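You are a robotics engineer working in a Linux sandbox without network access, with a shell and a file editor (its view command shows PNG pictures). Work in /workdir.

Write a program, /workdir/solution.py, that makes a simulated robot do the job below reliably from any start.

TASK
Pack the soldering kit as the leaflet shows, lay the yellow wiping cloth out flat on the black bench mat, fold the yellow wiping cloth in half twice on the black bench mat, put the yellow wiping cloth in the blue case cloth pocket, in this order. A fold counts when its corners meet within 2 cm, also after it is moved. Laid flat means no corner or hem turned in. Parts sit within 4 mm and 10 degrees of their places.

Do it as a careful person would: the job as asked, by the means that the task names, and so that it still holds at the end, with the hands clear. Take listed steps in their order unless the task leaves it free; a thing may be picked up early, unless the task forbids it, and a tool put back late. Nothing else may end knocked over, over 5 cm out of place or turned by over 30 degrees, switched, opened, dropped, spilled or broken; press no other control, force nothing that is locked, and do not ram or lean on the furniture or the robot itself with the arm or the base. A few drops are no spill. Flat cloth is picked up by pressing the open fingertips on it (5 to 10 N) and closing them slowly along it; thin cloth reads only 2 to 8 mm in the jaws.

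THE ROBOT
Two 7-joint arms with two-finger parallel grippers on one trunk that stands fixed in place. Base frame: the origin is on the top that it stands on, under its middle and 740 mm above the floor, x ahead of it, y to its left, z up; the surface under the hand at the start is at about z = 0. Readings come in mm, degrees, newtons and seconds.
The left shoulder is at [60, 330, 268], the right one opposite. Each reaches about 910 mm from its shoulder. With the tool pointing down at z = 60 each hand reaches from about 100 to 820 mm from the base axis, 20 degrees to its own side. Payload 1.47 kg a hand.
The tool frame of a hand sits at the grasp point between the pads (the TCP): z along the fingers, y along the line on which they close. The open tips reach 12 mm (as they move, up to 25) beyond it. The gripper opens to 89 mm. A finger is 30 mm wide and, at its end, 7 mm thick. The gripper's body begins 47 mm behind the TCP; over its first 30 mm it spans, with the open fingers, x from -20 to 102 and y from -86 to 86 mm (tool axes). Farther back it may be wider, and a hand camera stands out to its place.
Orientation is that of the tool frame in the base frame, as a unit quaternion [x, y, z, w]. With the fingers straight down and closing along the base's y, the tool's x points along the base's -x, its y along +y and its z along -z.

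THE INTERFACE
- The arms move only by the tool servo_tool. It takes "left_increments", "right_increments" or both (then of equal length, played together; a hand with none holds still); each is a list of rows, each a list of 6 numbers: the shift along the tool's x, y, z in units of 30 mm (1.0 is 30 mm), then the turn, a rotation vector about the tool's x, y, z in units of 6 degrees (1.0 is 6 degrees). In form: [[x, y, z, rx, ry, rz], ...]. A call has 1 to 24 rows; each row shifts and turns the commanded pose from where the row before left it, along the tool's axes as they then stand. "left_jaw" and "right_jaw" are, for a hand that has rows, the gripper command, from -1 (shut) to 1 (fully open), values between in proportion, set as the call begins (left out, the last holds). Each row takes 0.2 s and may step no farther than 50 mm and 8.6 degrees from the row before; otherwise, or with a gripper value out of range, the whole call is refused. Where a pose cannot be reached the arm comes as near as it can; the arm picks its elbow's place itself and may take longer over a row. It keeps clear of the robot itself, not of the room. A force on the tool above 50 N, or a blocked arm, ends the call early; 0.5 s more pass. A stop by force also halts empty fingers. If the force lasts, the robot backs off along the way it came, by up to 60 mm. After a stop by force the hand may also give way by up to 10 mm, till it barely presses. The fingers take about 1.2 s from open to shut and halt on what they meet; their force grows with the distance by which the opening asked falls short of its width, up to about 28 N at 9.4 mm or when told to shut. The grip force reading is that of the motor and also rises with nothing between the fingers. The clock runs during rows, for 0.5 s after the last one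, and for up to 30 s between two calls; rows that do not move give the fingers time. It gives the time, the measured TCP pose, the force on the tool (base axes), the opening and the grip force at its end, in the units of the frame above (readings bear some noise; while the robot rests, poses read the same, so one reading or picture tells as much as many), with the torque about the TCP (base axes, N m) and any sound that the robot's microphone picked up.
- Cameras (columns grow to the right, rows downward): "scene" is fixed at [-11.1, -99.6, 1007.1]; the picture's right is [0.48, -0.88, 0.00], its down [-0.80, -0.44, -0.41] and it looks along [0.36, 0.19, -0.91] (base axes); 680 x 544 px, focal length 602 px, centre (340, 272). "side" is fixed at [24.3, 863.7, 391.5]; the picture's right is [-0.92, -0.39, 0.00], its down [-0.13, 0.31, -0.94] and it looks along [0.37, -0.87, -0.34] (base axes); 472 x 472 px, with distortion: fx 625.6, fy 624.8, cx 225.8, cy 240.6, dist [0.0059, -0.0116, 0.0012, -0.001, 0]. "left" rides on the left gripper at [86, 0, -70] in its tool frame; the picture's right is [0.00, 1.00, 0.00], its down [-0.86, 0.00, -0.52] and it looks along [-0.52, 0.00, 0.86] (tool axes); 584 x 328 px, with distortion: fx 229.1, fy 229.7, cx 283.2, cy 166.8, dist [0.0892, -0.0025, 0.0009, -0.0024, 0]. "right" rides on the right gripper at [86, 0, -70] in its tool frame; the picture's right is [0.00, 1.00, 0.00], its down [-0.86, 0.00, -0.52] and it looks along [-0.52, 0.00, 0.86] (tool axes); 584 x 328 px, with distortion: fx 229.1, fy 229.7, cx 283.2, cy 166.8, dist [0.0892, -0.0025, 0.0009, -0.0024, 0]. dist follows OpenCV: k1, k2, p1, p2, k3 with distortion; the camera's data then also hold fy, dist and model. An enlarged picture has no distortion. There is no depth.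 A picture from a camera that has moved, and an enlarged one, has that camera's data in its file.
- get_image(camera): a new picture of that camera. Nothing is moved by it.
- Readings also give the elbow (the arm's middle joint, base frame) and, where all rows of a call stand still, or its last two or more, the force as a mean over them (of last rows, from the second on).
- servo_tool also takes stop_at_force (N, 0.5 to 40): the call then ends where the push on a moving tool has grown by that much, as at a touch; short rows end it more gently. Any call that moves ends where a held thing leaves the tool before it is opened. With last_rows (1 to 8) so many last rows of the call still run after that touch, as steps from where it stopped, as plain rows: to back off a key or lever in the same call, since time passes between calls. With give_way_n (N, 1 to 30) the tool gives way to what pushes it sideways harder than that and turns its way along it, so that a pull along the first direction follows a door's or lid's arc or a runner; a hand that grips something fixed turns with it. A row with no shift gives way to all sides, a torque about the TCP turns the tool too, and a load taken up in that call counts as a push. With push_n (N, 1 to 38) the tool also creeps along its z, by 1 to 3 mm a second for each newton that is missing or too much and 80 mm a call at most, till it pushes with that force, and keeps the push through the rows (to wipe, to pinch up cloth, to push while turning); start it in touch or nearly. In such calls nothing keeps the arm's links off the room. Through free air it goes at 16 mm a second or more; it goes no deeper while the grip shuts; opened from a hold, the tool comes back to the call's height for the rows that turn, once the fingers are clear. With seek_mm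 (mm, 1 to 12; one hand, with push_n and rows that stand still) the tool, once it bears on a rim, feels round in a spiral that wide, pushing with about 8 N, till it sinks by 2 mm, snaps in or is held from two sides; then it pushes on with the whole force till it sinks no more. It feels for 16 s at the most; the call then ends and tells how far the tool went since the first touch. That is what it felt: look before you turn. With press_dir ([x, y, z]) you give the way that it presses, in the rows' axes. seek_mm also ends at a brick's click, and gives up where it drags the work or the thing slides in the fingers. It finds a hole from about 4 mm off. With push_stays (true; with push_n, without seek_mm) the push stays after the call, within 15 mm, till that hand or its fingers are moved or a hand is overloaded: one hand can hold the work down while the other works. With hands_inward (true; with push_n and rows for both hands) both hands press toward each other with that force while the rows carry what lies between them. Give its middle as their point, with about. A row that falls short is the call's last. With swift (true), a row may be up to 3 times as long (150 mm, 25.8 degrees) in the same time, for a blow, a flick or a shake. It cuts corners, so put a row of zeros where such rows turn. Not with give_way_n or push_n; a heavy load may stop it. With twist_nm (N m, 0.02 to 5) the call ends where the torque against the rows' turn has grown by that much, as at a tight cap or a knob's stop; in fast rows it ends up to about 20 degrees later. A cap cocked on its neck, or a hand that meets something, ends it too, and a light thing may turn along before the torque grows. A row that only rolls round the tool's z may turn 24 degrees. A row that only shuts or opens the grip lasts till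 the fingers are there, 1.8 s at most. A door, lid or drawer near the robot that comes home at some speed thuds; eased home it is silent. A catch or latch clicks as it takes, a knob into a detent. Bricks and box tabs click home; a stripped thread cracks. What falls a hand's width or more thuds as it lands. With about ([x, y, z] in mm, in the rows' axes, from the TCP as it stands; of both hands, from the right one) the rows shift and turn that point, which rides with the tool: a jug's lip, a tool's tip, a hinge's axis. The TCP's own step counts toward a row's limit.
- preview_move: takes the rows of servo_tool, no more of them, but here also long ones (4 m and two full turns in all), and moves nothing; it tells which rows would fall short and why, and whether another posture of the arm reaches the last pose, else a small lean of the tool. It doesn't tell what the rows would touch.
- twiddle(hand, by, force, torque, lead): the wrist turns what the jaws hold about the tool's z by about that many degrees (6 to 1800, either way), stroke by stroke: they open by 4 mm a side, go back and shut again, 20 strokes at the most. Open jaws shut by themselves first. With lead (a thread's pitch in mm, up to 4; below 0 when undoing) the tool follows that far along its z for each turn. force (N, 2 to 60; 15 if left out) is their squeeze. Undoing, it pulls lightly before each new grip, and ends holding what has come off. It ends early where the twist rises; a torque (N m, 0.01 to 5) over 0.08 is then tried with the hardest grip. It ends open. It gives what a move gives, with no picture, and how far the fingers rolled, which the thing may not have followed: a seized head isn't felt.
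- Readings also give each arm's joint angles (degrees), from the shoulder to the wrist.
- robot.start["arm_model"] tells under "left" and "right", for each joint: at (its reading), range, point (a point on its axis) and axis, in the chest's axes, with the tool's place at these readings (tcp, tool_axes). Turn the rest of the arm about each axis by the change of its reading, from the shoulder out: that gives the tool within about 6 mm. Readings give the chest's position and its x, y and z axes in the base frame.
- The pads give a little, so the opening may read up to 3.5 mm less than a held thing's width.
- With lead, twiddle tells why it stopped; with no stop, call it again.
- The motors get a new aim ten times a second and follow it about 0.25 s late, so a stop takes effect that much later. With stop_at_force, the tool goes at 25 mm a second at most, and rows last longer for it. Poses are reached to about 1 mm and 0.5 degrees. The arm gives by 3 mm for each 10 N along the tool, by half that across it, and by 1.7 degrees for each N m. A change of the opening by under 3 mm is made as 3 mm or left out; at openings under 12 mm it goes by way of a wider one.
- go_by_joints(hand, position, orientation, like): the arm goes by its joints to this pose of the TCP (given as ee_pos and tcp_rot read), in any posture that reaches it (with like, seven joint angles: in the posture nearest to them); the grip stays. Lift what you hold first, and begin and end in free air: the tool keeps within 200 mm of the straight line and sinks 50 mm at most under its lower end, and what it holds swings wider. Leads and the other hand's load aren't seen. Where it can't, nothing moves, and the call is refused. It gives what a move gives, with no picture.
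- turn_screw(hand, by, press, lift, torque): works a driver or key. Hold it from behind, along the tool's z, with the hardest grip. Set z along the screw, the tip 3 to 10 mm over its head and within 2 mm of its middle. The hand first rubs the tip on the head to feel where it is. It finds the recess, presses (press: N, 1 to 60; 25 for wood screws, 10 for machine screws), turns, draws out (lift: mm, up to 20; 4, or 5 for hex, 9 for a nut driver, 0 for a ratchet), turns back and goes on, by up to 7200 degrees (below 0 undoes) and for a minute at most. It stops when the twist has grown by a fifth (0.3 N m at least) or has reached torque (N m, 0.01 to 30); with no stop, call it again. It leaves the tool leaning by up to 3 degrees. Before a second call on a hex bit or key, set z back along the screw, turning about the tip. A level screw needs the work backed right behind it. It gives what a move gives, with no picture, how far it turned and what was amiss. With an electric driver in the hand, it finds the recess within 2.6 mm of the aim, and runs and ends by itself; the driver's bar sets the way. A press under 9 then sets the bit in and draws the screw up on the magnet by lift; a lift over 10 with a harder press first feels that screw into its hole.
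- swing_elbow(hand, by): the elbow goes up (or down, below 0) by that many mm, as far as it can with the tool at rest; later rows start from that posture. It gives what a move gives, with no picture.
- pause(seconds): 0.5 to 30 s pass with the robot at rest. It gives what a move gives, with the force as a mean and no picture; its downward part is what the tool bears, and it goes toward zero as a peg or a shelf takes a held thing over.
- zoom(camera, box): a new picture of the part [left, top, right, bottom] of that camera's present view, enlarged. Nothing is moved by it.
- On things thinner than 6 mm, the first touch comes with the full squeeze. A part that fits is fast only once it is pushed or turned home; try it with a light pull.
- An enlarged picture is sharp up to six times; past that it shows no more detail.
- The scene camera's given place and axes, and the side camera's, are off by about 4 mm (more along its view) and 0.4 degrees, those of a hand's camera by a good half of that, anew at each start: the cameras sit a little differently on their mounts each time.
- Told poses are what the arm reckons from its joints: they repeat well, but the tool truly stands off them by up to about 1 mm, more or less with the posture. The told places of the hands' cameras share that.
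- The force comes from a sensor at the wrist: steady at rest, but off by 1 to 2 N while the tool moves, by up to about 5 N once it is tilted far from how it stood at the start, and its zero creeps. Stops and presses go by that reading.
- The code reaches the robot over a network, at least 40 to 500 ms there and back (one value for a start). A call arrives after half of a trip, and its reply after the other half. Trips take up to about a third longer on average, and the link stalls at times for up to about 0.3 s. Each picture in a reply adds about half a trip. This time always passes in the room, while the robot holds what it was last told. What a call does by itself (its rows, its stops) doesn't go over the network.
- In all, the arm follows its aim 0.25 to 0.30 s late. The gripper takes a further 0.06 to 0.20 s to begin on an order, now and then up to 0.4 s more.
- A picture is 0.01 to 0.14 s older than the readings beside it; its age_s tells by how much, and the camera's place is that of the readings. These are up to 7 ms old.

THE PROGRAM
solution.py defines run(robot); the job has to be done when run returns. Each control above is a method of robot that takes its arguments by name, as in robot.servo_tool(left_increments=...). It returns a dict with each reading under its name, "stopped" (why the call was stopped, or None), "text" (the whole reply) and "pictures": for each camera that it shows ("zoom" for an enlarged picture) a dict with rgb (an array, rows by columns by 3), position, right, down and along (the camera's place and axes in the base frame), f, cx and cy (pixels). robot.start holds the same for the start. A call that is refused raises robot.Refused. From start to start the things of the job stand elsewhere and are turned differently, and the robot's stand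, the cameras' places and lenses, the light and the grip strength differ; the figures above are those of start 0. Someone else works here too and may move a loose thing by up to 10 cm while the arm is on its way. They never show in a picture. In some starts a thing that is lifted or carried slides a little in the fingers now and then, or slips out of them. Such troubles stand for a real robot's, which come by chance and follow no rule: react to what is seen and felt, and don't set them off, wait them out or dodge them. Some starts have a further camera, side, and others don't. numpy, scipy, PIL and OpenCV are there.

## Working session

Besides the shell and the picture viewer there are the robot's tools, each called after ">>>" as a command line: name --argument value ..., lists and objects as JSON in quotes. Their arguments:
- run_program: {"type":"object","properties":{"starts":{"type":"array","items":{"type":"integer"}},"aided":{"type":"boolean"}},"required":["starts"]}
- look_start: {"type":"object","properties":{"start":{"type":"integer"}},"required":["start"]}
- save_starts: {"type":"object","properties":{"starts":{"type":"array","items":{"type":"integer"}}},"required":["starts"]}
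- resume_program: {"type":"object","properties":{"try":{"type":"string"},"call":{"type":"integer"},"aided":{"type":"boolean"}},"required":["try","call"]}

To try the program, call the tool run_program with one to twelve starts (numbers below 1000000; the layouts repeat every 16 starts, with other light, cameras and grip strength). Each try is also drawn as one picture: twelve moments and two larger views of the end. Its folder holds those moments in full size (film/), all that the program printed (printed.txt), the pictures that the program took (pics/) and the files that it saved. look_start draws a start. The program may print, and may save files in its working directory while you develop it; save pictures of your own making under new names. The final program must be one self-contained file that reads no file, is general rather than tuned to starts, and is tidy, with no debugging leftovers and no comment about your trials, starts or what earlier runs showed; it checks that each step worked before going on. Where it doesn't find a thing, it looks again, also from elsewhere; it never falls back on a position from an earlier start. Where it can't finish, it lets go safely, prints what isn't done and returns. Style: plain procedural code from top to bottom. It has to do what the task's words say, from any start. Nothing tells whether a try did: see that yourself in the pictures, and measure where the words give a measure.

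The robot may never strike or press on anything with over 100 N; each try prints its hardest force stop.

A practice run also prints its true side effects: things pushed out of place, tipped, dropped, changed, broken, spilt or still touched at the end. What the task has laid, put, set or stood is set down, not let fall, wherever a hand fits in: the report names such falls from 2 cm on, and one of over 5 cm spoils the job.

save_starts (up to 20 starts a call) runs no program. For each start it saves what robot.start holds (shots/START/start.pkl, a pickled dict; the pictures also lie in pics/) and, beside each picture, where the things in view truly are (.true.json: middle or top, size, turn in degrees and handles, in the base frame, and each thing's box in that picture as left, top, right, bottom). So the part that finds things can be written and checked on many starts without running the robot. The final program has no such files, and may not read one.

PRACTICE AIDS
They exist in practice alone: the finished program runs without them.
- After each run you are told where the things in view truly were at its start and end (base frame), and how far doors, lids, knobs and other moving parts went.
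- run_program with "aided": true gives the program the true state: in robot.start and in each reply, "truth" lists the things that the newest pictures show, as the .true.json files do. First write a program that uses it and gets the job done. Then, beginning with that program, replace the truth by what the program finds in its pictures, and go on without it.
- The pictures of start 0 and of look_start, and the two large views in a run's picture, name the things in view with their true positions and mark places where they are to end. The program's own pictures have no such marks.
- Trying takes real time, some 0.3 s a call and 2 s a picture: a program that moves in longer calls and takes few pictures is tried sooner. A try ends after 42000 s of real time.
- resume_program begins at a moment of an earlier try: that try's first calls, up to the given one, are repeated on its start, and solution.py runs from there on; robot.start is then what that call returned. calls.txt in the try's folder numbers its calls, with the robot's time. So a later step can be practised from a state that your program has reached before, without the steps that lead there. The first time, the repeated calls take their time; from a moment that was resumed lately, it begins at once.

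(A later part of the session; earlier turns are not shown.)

```bash
cd /workdir && ls && ls src && wc -l src/* && cat build.sh && cat /tmp/e.py
```

```text
bak
build.sh
cl.sh
cl2.sh
cl3.sh
cl4.sh
col.py
dev.py
dry.py
e0.py
e1.py
e10.py
e11.py
e12.py
e13.py
e14.py
e1c.py
e2.py
e3.py
e4.py
e5.py
e6.py
e7.py
e8.py
e9z.py
ed.py
ex.sh
exp.py
f1.py
f3.py
fitcase.py
h14.py
lib0.py
mock.py
mont.py
p1.py
p2.py
pics
plan.py
qc.py
res.sh
rr.py
runs
shots
solution.py
sp.py
spc.sh
src
st.sh
start0
t1.py
t10.py
t11.py
t2.py
t20.py
t21.py
t22.py
t23.py
t24.py
t25.py
t26.py
t27.py
t28.py
t3.py
t30.py
t31.py
t32.py
t33.py
t34.py
t35.py
t36.py
t4.py
t40.py
t41.py
t42.py
t43.py
t44.py
t45.py
t5.py
t50.py
t51.py
t52.py
t53.py
t54.py
t6.py
t7.py
t8.py
t9.py
truth.py
v
vis0.py
a_head.py
b_vision.py
c_find.py
d_motion.py
e_look.py
f_pack.py
g_cloth.py
y_run.py
z_dev.py
  146 src/a_head.py
  230 src/b_vision.py
  173 src/c_find.py
  285 src/d_motion.py
  168 src/e_look.py
  367 src/f_pack.py
  392 src/g_cloth.py
   29 src/y_run.py
   44 src/z_dev.py
 1834 total
#!/bin/sh
# build.sh [extra file]: development build (with logging); the final one leaves out z_dev
cd /workdir; cat src/[a-z]_*.py $1 > solution.py; python3 -c "import solution"
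VARIANTS = [dict(insets=i, reach2=b, reach4=c) for i, b, c in [
    ((18, 18), 37, 22), ((60, 18), 41, 27), ((18, 60), 45, 32), ((41, 41), 37, 27),
    ((18, 18), 41, 32), ((60, 18), 45, 22), ((18, 60), 37, 32), ((41, 41), 41, 22),
    ((18, 18), 45, 27), ((60, 18), 37, 32), ((18, 60), 41, 22), ((41, 41), 45, 27)]]
```

```bash
cd /workdir && cat src/g_cloth.py src/y_run.py src/z_dev.py
```

```text
# ---------------------------------------------------------------- seeing the cloth

# Places on the cloth are (x, y) in the mat's frame.
CLOTH_DEPTH, CLOTH_WIDTH = 275, 335
LAYER = 1.5
NEAR_LEFT, NEAR_RIGHT, FAR_RIGHT, FAR_LEFT = range(4)
CORNER_SIGNS = np.array([[-1, 1], [-1, -1], [1, -1], [1, 1]])
POCKET_X = (HIGH_FOAM_X[1], CASE_HALF[0] - CASE_WALL)


def off_mat(job, places, height):
    """Places in the mat's frame, as points of the base frame."""
    places = np.asarray(places, float)
    return apply(job['mat'], np.concatenate([places, np.full(places.shape[:-1] + (1,), height)], -1))


def cloth_rim(job, view):
    """The rim of the largest patch that has the hue of the yellow on the mat and in the case, or None."""
    near, right = -MAT_HALF[0] - 60, -2 * MAT_HALF[1]
    x, y = np.mgrid[near:-near, right:MAT_HALF[1] + 2 * CASE_HALF[1] + 60]
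    pixels = project(view, off_mat(job, np.dstack([x, y]), 4))
    yellow = (sample(mask(view, 'yellow'), pixels) > .5) & in_view(view, pixels)
    hue, likely = sample(cv2.cvtColor(view['rgb'], cv2.COLOR_RGB2HSV)[..., 0], pixels), yellow & (y > -MAT_HALF[1])
    if likely.sum() < 3000:
        return None
    plan = (yellow & (np.abs(hue - np.median(hue[likely])) < 5.5)).astype(np.uint8)
    for operation in (cv2.MORPH_CLOSE, cv2.MORPH_OPEN):
        plan = cv2.morphologyEx(plan, operation, np.ones((5, 5)))
    rim = max(cv2.findContours(plan, cv2.RETR_EXTERNAL, cv2.CHAIN_APPROX_NONE)[0], key=cv2.contourArea, default=None)
    return None if rim is None or cv2.contourArea(rim) < 10000 else rim[:, 0, ::-1] + [near, right * 1.0]


def look_at_cloth(job):
    """The cloth's rim as seen from above, with the hands out of the way."""
    park(job)
    rim = cloth_rim(job, take(job, 'scene'))
    if rim is not None:
        rim = cloth_rim(job, take(job, 'scene', off_mat(job, np.r_[rim - 25, rim + 25], 5)))
    for view in lookouts(job) if rim is None else ():
        rim = cloth_rim(job, view)
        if rim is not None:
            break
    if rim is None:
        raise Unfinished('the cloth was not found')
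    log('cloth', corners_of(rim).astype(int).tolist(), '%.3f' % share_of(rim), truth_cloth(job))
    return rim


def corners_of(rim):
    return rim[(rim @ CORNER_SIGNS.T).argmax(0)]


def side_length(rim, first, second):
    corners = corners_of(rim)
    return np.linalg.norm(corners[first] - corners[second])


def share_of(rim):
    """The area within the rim, as a share of the whole cloth's."""
    return cv2.contourArea(rim.astype(np.float32)) / (CLOTH_DEPTH * CLOTH_WIDTH)


def hem_at(rim, first, second, inset):
    """The place on the side between two corners that lies inset from the first, and the way into the cloth there."""
    start, end = (rim @ CORNER_SIGNS.T).argmax(0)[[first, second]]
    ring, end = np.roll(rim, -start, 0), (end - start) % len(rim)
    side = ring[:end + 1] if end < len(rim) / 2 else np.r_[ring[:1], ring[:end - 1:-1]]
    near = side[np.argsort(np.abs(np.linalg.norm(side - side[0], axis=1) - inset))[:28]]
    place = near.mean(0)
    inward = np.linalg.svd(near - place)[2][1]
    return place, inward * np.sign(inward @ (rim.mean(0) - place))


def middle_of(rim, first, second):
    """The middle of a folded side that begins at the first corner, and the way into the cloth square to that side."""
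    corners = corners_of(rim)
    place = hem_at(rim, first, second, CLOTH_DEPTH / 4 - 3)[0]
    inward = unit(corners[second] - corners[first]) @ [[0, 1], [-1, 0]]
    return place, inward * np.sign(inward @ (rim.mean(0) - place))


def are_corners_out(rim):
    """Whether the rim has four square corners; one that is turned in shows as blunt."""
    tips = (rim @ CORNER_SIGNS.T).argmax(0)
    before, after = (unit(rim[(tips + steps) % len(rim)] - rim[tips]) for steps in (-25, 25))
    log('  corners', np.degrees(np.arccos((before * after).sum(1))))
    return ((before * after).sum(1) > math.cos(math.radians(118))).all()


def is_on_mat(rim):
    return (np.abs(rim) < np.add(MAT_HALF, 3)).all()


# ---------------------------------------------------------------- handling the cloth

INWARD = {'left': 90, 'right': -90}


def tips_at(job, hand, place, height, yaw, width=0, slant=(0, 0)):
    """The stance with the fingertips' middle over a place and their lowest point at a height.

    The wrist leans by the slant along x and y, and also away from its own shoulder if it is close to that.
    """
    place = off_mat(job, place, height)
    x, y = stretch(hand, place)
    ahead = math.degrees(math.asin(np.clip((math.sqrt(max(0, 245 ** 2 - y * y)) - x) / WRIST, 0, .7)))
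    lean = Rotation.from_rotvec([-slant[1], slant[0] + ahead, 0], degrees=True).as_matrix()
    rotation = job['mat'][:3, :3] @ lean @ turn('z', yaw) @ DOWN
    place[2] += FINGER_HALF * abs(rotation[2, 0]) + (width / 2 + 7) * abs(rotation[2, 1])
    return stance_of(frame(place - rotation[:, 2] * tip_reach(width), rotation), hand)


def yaw_along(way, near):
    """The yaw, near a given one, at which the fingers close along a way."""
    return (math.degrees(math.atan2(-way[0], way[1])) - near + 90) % 180 - 90 + near


def sweep(job, legs, **options):
    """Takes the hands through legs, each a number of rows and their stances. Returns whether they got through."""
    paths = {hand: [stance(job, hand)] for hand in legs[0][1]}
    for rows, goals in legs:
        spans = [np.abs(goals[hand] - path[-1]) for hand, path in paths.items()]
        rows = max(rows, *(math.ceil(max(np.linalg.norm(span[:3]) / 45, span[3:].sum() / 7.5)) for span in spans))
        for hand, path in paths.items():
            path += list(np.linspace(path[-1], goals[hand], rows + 1)[1:])
    through = not follow(job, {hand: path[1:] for hand, path in paths.items()}, **options) and arrived(job, legs[-1][1])
    if not through:
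        log('  OFF', job['reading']['stopped'], {hand: stance(job, hand) - goal for hand, goal in legs[-1][1].items()})
    return through


def come_over(job, goals, width):
    """Brings the hands from above to these stances. Returns whether they got there."""
    set_jaws(job, goals, width)
    for lift, speed in ((150, 220), (25, 220), (0, 100)):
        lifted = {hand: goal + lift * UP for hand, goal in goals.items()}
        if move(job, lifted, speed) or not arrived(job, lifted):
            log('  OFF', lift, job['reading']['stopped'], {hand: stance(job, hand) - goal for hand, goal in lifted.items()})
            return False
    return True


def release(job, goals, width):
    """Opens the fingers on the way to these stances and lifts them off the cloth."""
    sweep(job, [(3, goals), (1, goals)], **jaws(goals, width))
    lift_off(job, goals)


def let_cloth_go(job, hands):
    """Breaks off a step: lowers what the hands still hold onto the mat and opens them."""
    if any(1.2 < opening(job, hand) < 15 and stance(job, hand)[2] > 70 for hand in hands):
        move(job, {hand: stance(job, hand) + (60 - stance(job, hand)[2]) * UP for hand in hands}, stop_at_force=6)
    set_jaws(job, hands, 55)
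    lift_off(job, hands)


def drag(job, place, way, height=8):
    """Presses on the cloth with the shut fingers of the better placed hand and draws it along."""
    hand = min(HANDS, key=lambda each: abs(np.linalg.norm(stretch(each, off_mat(job, place, 0))) - 450))
    yaw = 0 if place[0] > 0 else 180 * SIDE[hand]
    if come_over(job, {hand: tips_at(job, hand, place, height, yaw)}, 0):
        hold_still(job, [hand], 4, push_n=5)
        step = np.r_[job['mat'][:3, :2] @ way, 0, 0, 0] / 10
        stopped = follow(job, {hand: stance(job, hand) + np.outer(range(1, 11), step)}, push_n=5)
        log('  drag', hand, way, stopped)
    lift_off(job, [hand])


def empty_hands(job, hands):
    """Tightens slack pinches. Returns the hands that hold no cloth."""
    slack = [hand for hand in hands if job['reading'][hand + '_grasp_force'] < 12]
    if slack:
        set_jaws(job, slack, max(opening(job, hand) for hand in slack) + 4)
        set_jaws(job, slack, 0)
    log('  shut', len(slack), [(opening(job, hand), job['reading'][hand + '_grasp_force']) for hand in hands])
    return [hand for hand in hands if opening(job, hand) < 1.2]


def lift_pinch(job, hands):
    """Lifts the pinches a little. Returns whether each hand holds cloth."""
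    move(job, {hand: stance(job, hand) + 14 * UP for hand in hands}, 60)
    log('  pinched', 0, [(opening(job, hand), job['reading'][hand + '_grasp_force']) for hand in hands])
    return all(opening(job, hand) > 1.2 for hand in hands)


def pinch_hems(job, hems, yaws, layers, reach):
    """With one finger on the cloth, a reach from its hem, each hand gathers that hem. Returns whether all hold it.

    The hand leans so that its other finger bears on the mat, and it moves so that the first one stays in place.
    """
    def stances(width, slant):
        return {hand: tips_at(job, hand, place + (reach - max(width, 6) / 2) * inward, 4 + 2 * layers,
                              yaw_along(inward, yaws[hand]), width, -slant * inward) for hand, (place, inward) in hems.items()}
    width = reach + 5 + .7 * layers
    slant = math.degrees(math.atan((LAYER * layers - .4) / (width + 7)))
    if not come_over(job, stances(width, slant), width):
        return False
    hold_still(job, hems, 3, push_n=8)
    log('  pressed', [(job['reading'][hand + '_force'][2], job['reading'][hand + '_ft_torque']) for hand in hems])
    paths = {hand: np.linspace(stance(job, hand), goal + (stance(job, hand) - goal) * UP, 4)[1:]
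             for hand, goal in stances(0, slant + V['last%d' % layers]).items()}
    if follow(job, paths, push_n=8, **jaws(hems, 0)):
        log('  STOP in pinch', {hand: opening(job, hand) for hand in hems})
    return not empty_hands(job, hems) and lift_pinch(job, hems)


def pinch_face(job, places, yaws, width):
    """With both fingers on the cloth, each hand gathers a crease. Returns whether all hold it."""
    hands = list(places)
    for push in (7, 10, 12):
        if not come_over(job, {hand: tips_at(job, hand, places[hand], 7, yaws[hand], width) for hand in hands}, width):
            return False
        hold_still(job, hands, 3, push_n=push)
        hold_still(job, hands, 3, push_n=push, **jaws(hands, 0))
        hands = empty_hands(job, hands)
        if not hands:
            return lift_pinch(job, places)
        move(job, {hand: stance(job, hand) + 30 * UP for hand in hands}, 100)
    return False


def pair_at(job, half, x, y, height, width=0):
    """Both hands' stances, half a span to either side of a place."""
    return {hand: tips_at(job, hand, (x, y + SIDE[hand] * half), height, INWARD[hand], width) for hand in HANDS}


# ---------------------------------------------------------------- laying out, folding and stowing the cloth

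def spread_far_hem(job, rim):
    """Draws the far left corner out till the far hem has its whole length."""
    for along, inset in ((21, 4), (18, 0), (21, -3), (30, 1), (16, 9)):
        lack = CLOTH_WIDTH - side_length(rim, FAR_LEFT, FAR_RIGHT)
        if lack < 12:
            break
        place, inward = hem_at(rim, FAR_LEFT, NEAR_LEFT, along)
        drag(job, place + inset * inward, (-8, min(lack, 130) + 15))
        rim = look_at_cloth(job)
    if side_length(rim, FAR_LEFT, FAR_RIGHT) < 290:
        raise Unfinished('the cloth could not be spread')
    return rim


def hang_and_lay(job, rim, reach):
    """Lifts the cloth by its far hem till it hangs, and lays it down from its near hem on."""
    spare = np.clip((side_length(rim, FAR_LEFT, FAR_RIGHT) - 286) / 42, 0, 1)
    insets = [18 + spare * (inset - 18) for inset in V['insets']]
    hems = {'left': hem_at(rim, FAR_LEFT, FAR_RIGHT, insets[0]), 'right': hem_at(rim, FAR_RIGHT, FAR_LEFT, insets[1])}
    left, right = (hems[hand][0] for hand in HANDS)
    at = functools.partial(pair_at, job, np.linalg.norm(left - right) / 2 - 1)
    start, y, hang = (left[1] + right[1]) / 2, (insets[1] - insets[0]) / 2 - 3, CLOTH_DEPTH - 27
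    if (pinch_hems(job, hems, INWARD, 1, reach)
            and sweep(job, [(4, at(68, start, 110)), (7, at(-12, start, hang + 35)), (6, at(-42, y, hang + 35)),
                            (5, at(-144, y, hang + 25)), (2, at(-144, y, hang + 20))])
            and sweep(job, [(2, at(-134, y, hang - 3)), (12, at(60, y, 50)), (5, at(115, y, 20))])):
        release(job, at(123, y, 20, 56), 56)
    else:
        let_cloth_go(job, HANDS)


def smooth_out(job, rim):
    """Draws corners outward till no side of the cloth falls short. Returns the new rim."""
    sides = ((NEAR_RIGHT, NEAR_LEFT, CLOTH_WIDTH - 11), (FAR_LEFT, FAR_RIGHT, CLOTH_WIDTH - 6),
             (NEAR_LEFT, FAR_LEFT, CLOTH_DEPTH - 9), (NEAR_RIGHT, FAR_RIGHT, CLOTH_DEPTH - 9))
    for inset in (10, 6, 2, 8):
        lack, corner, opposite = max((full - side_length(rim, *ends), *ends) for *ends, full in sides)
        if not 6 < lack < 70:
            break
        corners = corners_of(rim)
        way = unit(corners[corner] - corners[opposite])
        inside = -CORNER_SIGNS[corner] * (np.array([22, inset]) if abs(way[1]) > .7 else [inset + 8, 12])
        drag(job, corners[corner] + inside, (lack + 16) * way)
        rim = look_at_cloth(job)
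    return rim


def is_flat(rim):
    sides = np.array([side_length(rim, corner, (corner + 1) % 4) for corner in range(4)])
    whole = share_of(rim) > .95 and (sides > np.tile([CLOTH_WIDTH - 18, CLOTH_DEPTH - 18], 2)).all()
    return are_corners_out(rim) and whole and is_on_mat(rim)


def lay_flat(job):
    """Returns the rim of the cloth that lies flat on the mat."""
    rim = look_at_cloth(job)
    for reach in (V['reach1'], 33, 37, 31):
        hang_and_lay(job, spread_far_hem(job, rim), reach)
        rim = look_at_cloth(job)
        if share_of(rim) > .85:
            rim = smooth_out(job, rim)
        if is_flat(rim):
            return rim
    raise Unfinished('the cloth does not lie flat')


def hang_and_double(job, rim, width):
    """Lifts the cloth by its midline till both halves hang, and lays it down from its hems on."""
    places = {'left': hem_at(rim, NEAR_LEFT, FAR_LEFT, CLOTH_DEPTH / 2 - 1)[0] - (0, 16),
              'right': hem_at(rim, NEAR_RIGHT, FAR_RIGHT, CLOTH_DEPTH / 2 - 1)[0] + (0, 16)}
    across = places['left'] - places['right']
    at = functools.partial(pair_at, job, np.linalg.norm(across) / 2 - 1)
    hang, x, y = (CLOTH_DEPTH - width) / 2, 150, -3
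    if (pinch_face(job, places, {hand: yaw_along(across, 0) + INWARD[hand] for hand in HANDS}, width)
            and sweep(job, [(8, at((places['left'][0] + places['right'][0]) / 2, 0, hang + 25)),
                            (6, at(x, y, hang + 25)), (2, at(x, y, hang + 20))])
            and sweep(job, [(2, at(x - 13, y, hang - 3)), (8, at(x - hang + 18, y, 35)), (4, at(x - hang - 22, y, 12))])):
        release(job, at(x - hang - 37, y, 11, width + 3), width + 3)
    else:
        let_cloth_go(job, HANDS)


def turn_over(job, rim, reach):
    """Takes the doubled cloth by its left end, carries that in an arc onto the right end and strokes it down."""
    (start, inward), (end, back) = middle_of(rim, FAR_LEFT, NEAR_LEFT), middle_of(rim, FAR_RIGHT, NEAR_RIGHT)
    end = end + (V['dx'], 0)
    yaws, way = (yaw_along(inward, 0), yaw_along(back, 0)), unit(end - start)

    def at(place, height, opened=0, share=1):
        return {'right': tips_at(job, 'right', place, height, np.interp(share, (0, 1), yaws), opened)}
    first, last = start + (reach - 3) * inward, end + (reach + V['short']) * back
    arc = [(1, at(first + (1 - math.cos(math.pi * share)) / 2 * (last - first),
                  17 + 90 * abs(math.sin(math.pi * share)) ** 1.3, 0, share)) for share in np.arange(1, 21) / 20]
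    if (pinch_hems(job, {'right': (start, inward)}, {'right': 0}, 2, reach) and 2.7 < opening(job, 'right') < 6
            and sweep(job, arc) and not log('  held', last, truth_cloth(job, 'right'))):
        opened, corner = at(last + 28 * way, 14, 60), corners_of(rim)[FAR_RIGHT] - (12, 0)
        sweep(job, [(3, opened), (1, opened)], **jaws(opened, 60))
        sweep(job, [(6, at(last + (reach + 4) * way, 16, 60)), (2, at(last + (reach + 4) * way, 65, 60))])
        log('  open', truth_cloth(job, 'right'))
        sweep(job, [(5, at(corner + 90 * back, 65)), (3, at(corner + 90 * back, V['wipez'])), (8, at(corner, V['wipez']))], **jaws(opened, 0))
        lift_off(job, ['right'])
    else:
        let_cloth_go(job, ['right'])


def fold(job, rim, act, widths, size):
    """Has the cloth folded in half, to about this size. Returns its new rim."""
    before = share_of(rim)
    for width in widths:
        act(job, rim, width)
        rim = look_at_cloth(job)
        if share_of(rim) < .8 * before:
            break
    sides = [side_length(rim, corner, (corner + 1) % 4) for corner in range(4)]
    log('FOLDED', np.array(sides))
    if share_of(rim) > .65 * before:
        raise Unfinished('the cloth is not folded')
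    return rim


def pocket_frame(job):
    """The middle of the case's pocket, in the mat's frame."""
    return np.linalg.inv(job['mat']) @ job['case'] @ frame((np.mean(POCKET_X), 0, 0))


def draw_into_pocket(job, rim, reach):
    """Takes the folded cloth by its last fold and draws it over the case's wall into the pocket."""
    place, inward = middle_of(rim, FAR_LEFT, NEAR_LEFT)
    pocket = pocket_frame(job)

    def at(x, y, height, opened=0):
        return {'left': tips_at(job, 'left', apply(pocket, (x, y, 0))[:2], height, 180 + heading(pocket), opened)}
    x, y, _ = apply(np.linalg.inv(pocket), np.r_[place, 0])
    if (pinch_hems(job, {'left': (place, inward)}, {'left': 180}, 4, reach)
            and not log('  lifted', truth_cloth(job, 'left'))
            and sweep(job, [(4, at(x + 4, y + 5, 45)), (6, at(-10, -200, 60)), (3, at(-10, -150, 68)), (6, at(-9, -70, 70)),
                            (7, at(-6, 20, 60)), (5, at(-6, 62, 24))])
            and not log('  in', truth_cloth(job, 'left'))):
        release(job, at(-6, 66, 24, 40), 40)
    else:
        let_cloth_go(job, ['left'])


def stow(job, rim):
    for reach in (V['reach4'], 34, 40):
        draw_into_pocket(job, rim, reach)
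        rim = look_at_cloth(job)
        local = apply(np.linalg.inv(pocket_frame(job)), np.c_[rim, np.zeros(len(rim))])
        if (np.abs(local[:, :2]) < [np.ptp(POCKET_X) / 2 + 8, CASE_HALF[1] + 12]).all():
            log('STOWED')
            return
        if not is_on_mat(rim):
            break
    raise Unfinished('the cloth is not in the pocket')


def fold_and_stow(job):
    survey_mat(job)
    rim = lay_flat(job)
    rim = fold(job, rim, hang_and_double, (41, 45, 38), (CLOTH_DEPTH / 2, CLOTH_WIDTH))
    rim = fold(job, rim, turn_over, (V['reach2'], 41, 45, 38), (CLOTH_DEPTH / 2, CLOTH_WIDTH / 2))
    stow(job, rim)


# ---------------------------------------------------------------- the job

def begin(robot):
    """What the program knows, as it stands at the start."""
    job = dict(robot=robot, reading=robot.start, gains={}, mounts={}, cameras={}, parts={}, packed=[], dropped=set(),
               cloth=np.empty((0, 3)), case=None, mat=None)
    for camera in ('scene', *HANDS):
        picture = robot.start['pictures'][camera]
        job['gains'][camera], job['mounts'][camera] = white_gains(picture['rgb']), np.eye(4)
        whole = job['cameras'][camera] = prepare(picture, job['gains'][camera], np.eye(4))
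        if camera in HANDS:
            whole['pose'] = np.linalg.inv(tool(job, camera)) @ whole['pose']
    return job


def run(robot):
    job = begin(robot)
    try:
        pack_kit(job)
        park(job)
        pickle.dump({k: v for k, v in job.items() if k != 'robot'}, open('job.pkl', 'wb')); log('PACKED')
        fold_and_stow(job)
        log('DONE')
    except (Unfinished, robot.Refused) as problem:
        print('Not done:', problem); log('NOT DONE', problem)
        let_go(job, HANDS)
    park(job)


import pickle, traceback, time, os
np.set_printoptions(precision=1, suppress=True, linewidth=200)
_T0 = time.time()
_STATE = {}
def log(*a):
    with open('log.txt', 'a') as f:
        print('[%4d %5.1f #%d]' % (time.time() - _T0, _STATE.get('time', 0), _STATE.get('n', 0)), *[round(x, 2) if isinstance(x, float) else x for x in a], file=f)
def start_number():
    return int(os.getcwd().split('start')[-1].split('_')[0].split('/')[0])
class Spy:
    def __init__(self, robot):
        self.robot, self.start, self.Refused = robot, robot.start, robot.Refused
    def __getattr__(self, name):
        def call(**k):
            t = time.time()
            _STATE['n'] = _STATE.get('n', 0) + 1
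            r = getattr(self.robot, name)(**k)
            _STATE['last'] = r
            _STATE['time'] = r.get('time', _STATE.get('time', 0))
            with open('spy.txt', 'a') as f:
                print('#%d %s real %.1f sim %.1f' % (_STATE['n'], name, time.time() - t, _STATE['time']), {a: (len(b) if 'incr' in a else b) for a, b in k.items()},
                      r['text'].replace('\n', ' | ') if name not in ('get_image', 'zoom') else '', file=f)
            if r.get('truth'):
                with open('truth.txt', 'a') as f:
                    print(_STATE['n'], repr([(t['name'], t.get('centre', t.get('top')), t.get('yaw'), t.get('tilt'), t.get('own_corners')) for t in r['truth']]), file=f)
            return r
        return call
_run = run
V = dict(last1=0, last2=3, last4=0, short=11, dx=4, wipez=21, reach1=35, reach2=41, reach4=27, insets=(18, 18))
def run(robot):
    k = start_number() // 16
    V.update(VARIANTS[k % len(VARIANTS)]); log('V', V)
    try: _run(Spy(robot))
    except Exception: log(traceback.format_exc())
VARIANTS = [{}]
def truth_cloth(job, camera=None):
    r = job['robot'].get_image(camera=camera) if camera else _STATE.get('last', {})
    for t in r.get('truth') or []:
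        if t['name'] == 'yellow wiping cloth':
            c = np.array(t['own_corners']) - [*job['mat'][:2, 3], 0]
            return 'T %s %s' % (c.round().astype(int).tolist(), t.get('lies_open'))
    return ''
```

```bash
cd /workdir && ./build.sh /tmp/e.py && timeout 550 python3 mock.py 14; tail -n 25 /tmp/mock/x_start14/log.txt | cut -c1-220
```

```text
Not done: the cloth is not in the pocket
14 ok, sim 462
[  18 357.1 #408]   pinched 0 [(3.0, 0.1), (3.0, 0.0)]
[  18 373.2 #415]   rewinding right [47.5, -19.4, -11.0, 120.8, -3.7, 78.3, -142.1]
[  18 373.2 #420] cloth [[-103, -130], [-130, -319], [139, -350], [103, -140]] 0.488 T [[-112, -140, 16], [-135, -324, 1], [137, -354, 1], [148, -125, 3]] 0.64
[  18 383.0 #428]   shut 2 [(3.0, 0.1), (3.0, 0.0)]
[  18 383.9 #429]   pinched 0 [(3.0, 0.1), (3.0, 0.0)]
[  18 400.0 #436]   rewinding right [47.5, -19.4, -11.0, 120.8, -3.7, 78.3, -142.1]
[  18 400.0 #441] cloth [[-103, -130], [-130, -319], [139, -350], [103, -140]] 0.488 T [[-112, -140, 16], [-135, -324, 1], [137, -354, 1], [148, -125, 3]] 0.64
[  18 400.0 #441] FOLDED [338.  134.  344.  134.1]
[  18 408.7 #446]   pressed [(0.0, [0.0, 0.0, 0.0])]
[  18 411.2 #449]   shut 1 [(3.0, 0.0)]
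[  18 412.1 #450]   pinched 0 [(3.0, 0.0)]
[  18 416.6 #452]   held [  44.6 -115. ] T [[-112, -140, 16], [-135, -324, 1], [137, -354, 1], [148, -125, 3]] 0.64
[  18 420.0 #455]   open T [[-112, -140, 16], [-135, -324, 1], [137, -354, 1], [148, -125, 3]] 0.64
[  18 430.1 #460]   rewinding right [47.5, -19.4, -11.0, 120.8, -3.7, 78.3, -142.1]
[  19 430.1 #465] cloth [[-103, -130], [-130, -319], [139, -350], [103, -140]] 0.488 T [[-112, -140, 16], [-135, -324, 1], [137, -354, 1], [148, -125, 3]] 0.64
[  19 430.1 #465] FOLDED [170.8 126.3 181.2 144. ]
[  19 440.7 #471]   pressed [(0.0, [0.0, 0.0, 0.0])]
[  19 443.2 #474]   shut 1 [(3.0, 0.1)]
[  19 444.1 #475]   pinched 0 [(3.0, 0.1)]
[  19 444.1 #476]   lifted T [[-112, -140, 16], [-135, -324, 1], [137, -354, 1], [148, -125, 3]] 0.64
[  19 451.3 #479]   in T [[-112, -140, 16], [-135, -324, 1], [137, -354, 1], [148, -125, 3]] 0.64
[  19 461.9 #485]   rewinding right [47.5, -19.4, -11.0, 120.8, -3.7, 78.3, -142.1]
[  19 461.9 #490] cloth [[-103, -130], [-130, -319], [139, -350], [103, -140]] 0.488 T [[-112, -140, 16], [-135, -324, 1], [137, -354, 1], [148, -125, 3]] 0.64
[  19 461.9 #490] NOT DONE the cloth is not in the pocket
[  19 461.9 #490]   rewinding right [47.5, -19.4, -11.0, 120.8, -3.7, 78.3, -142.1]
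```

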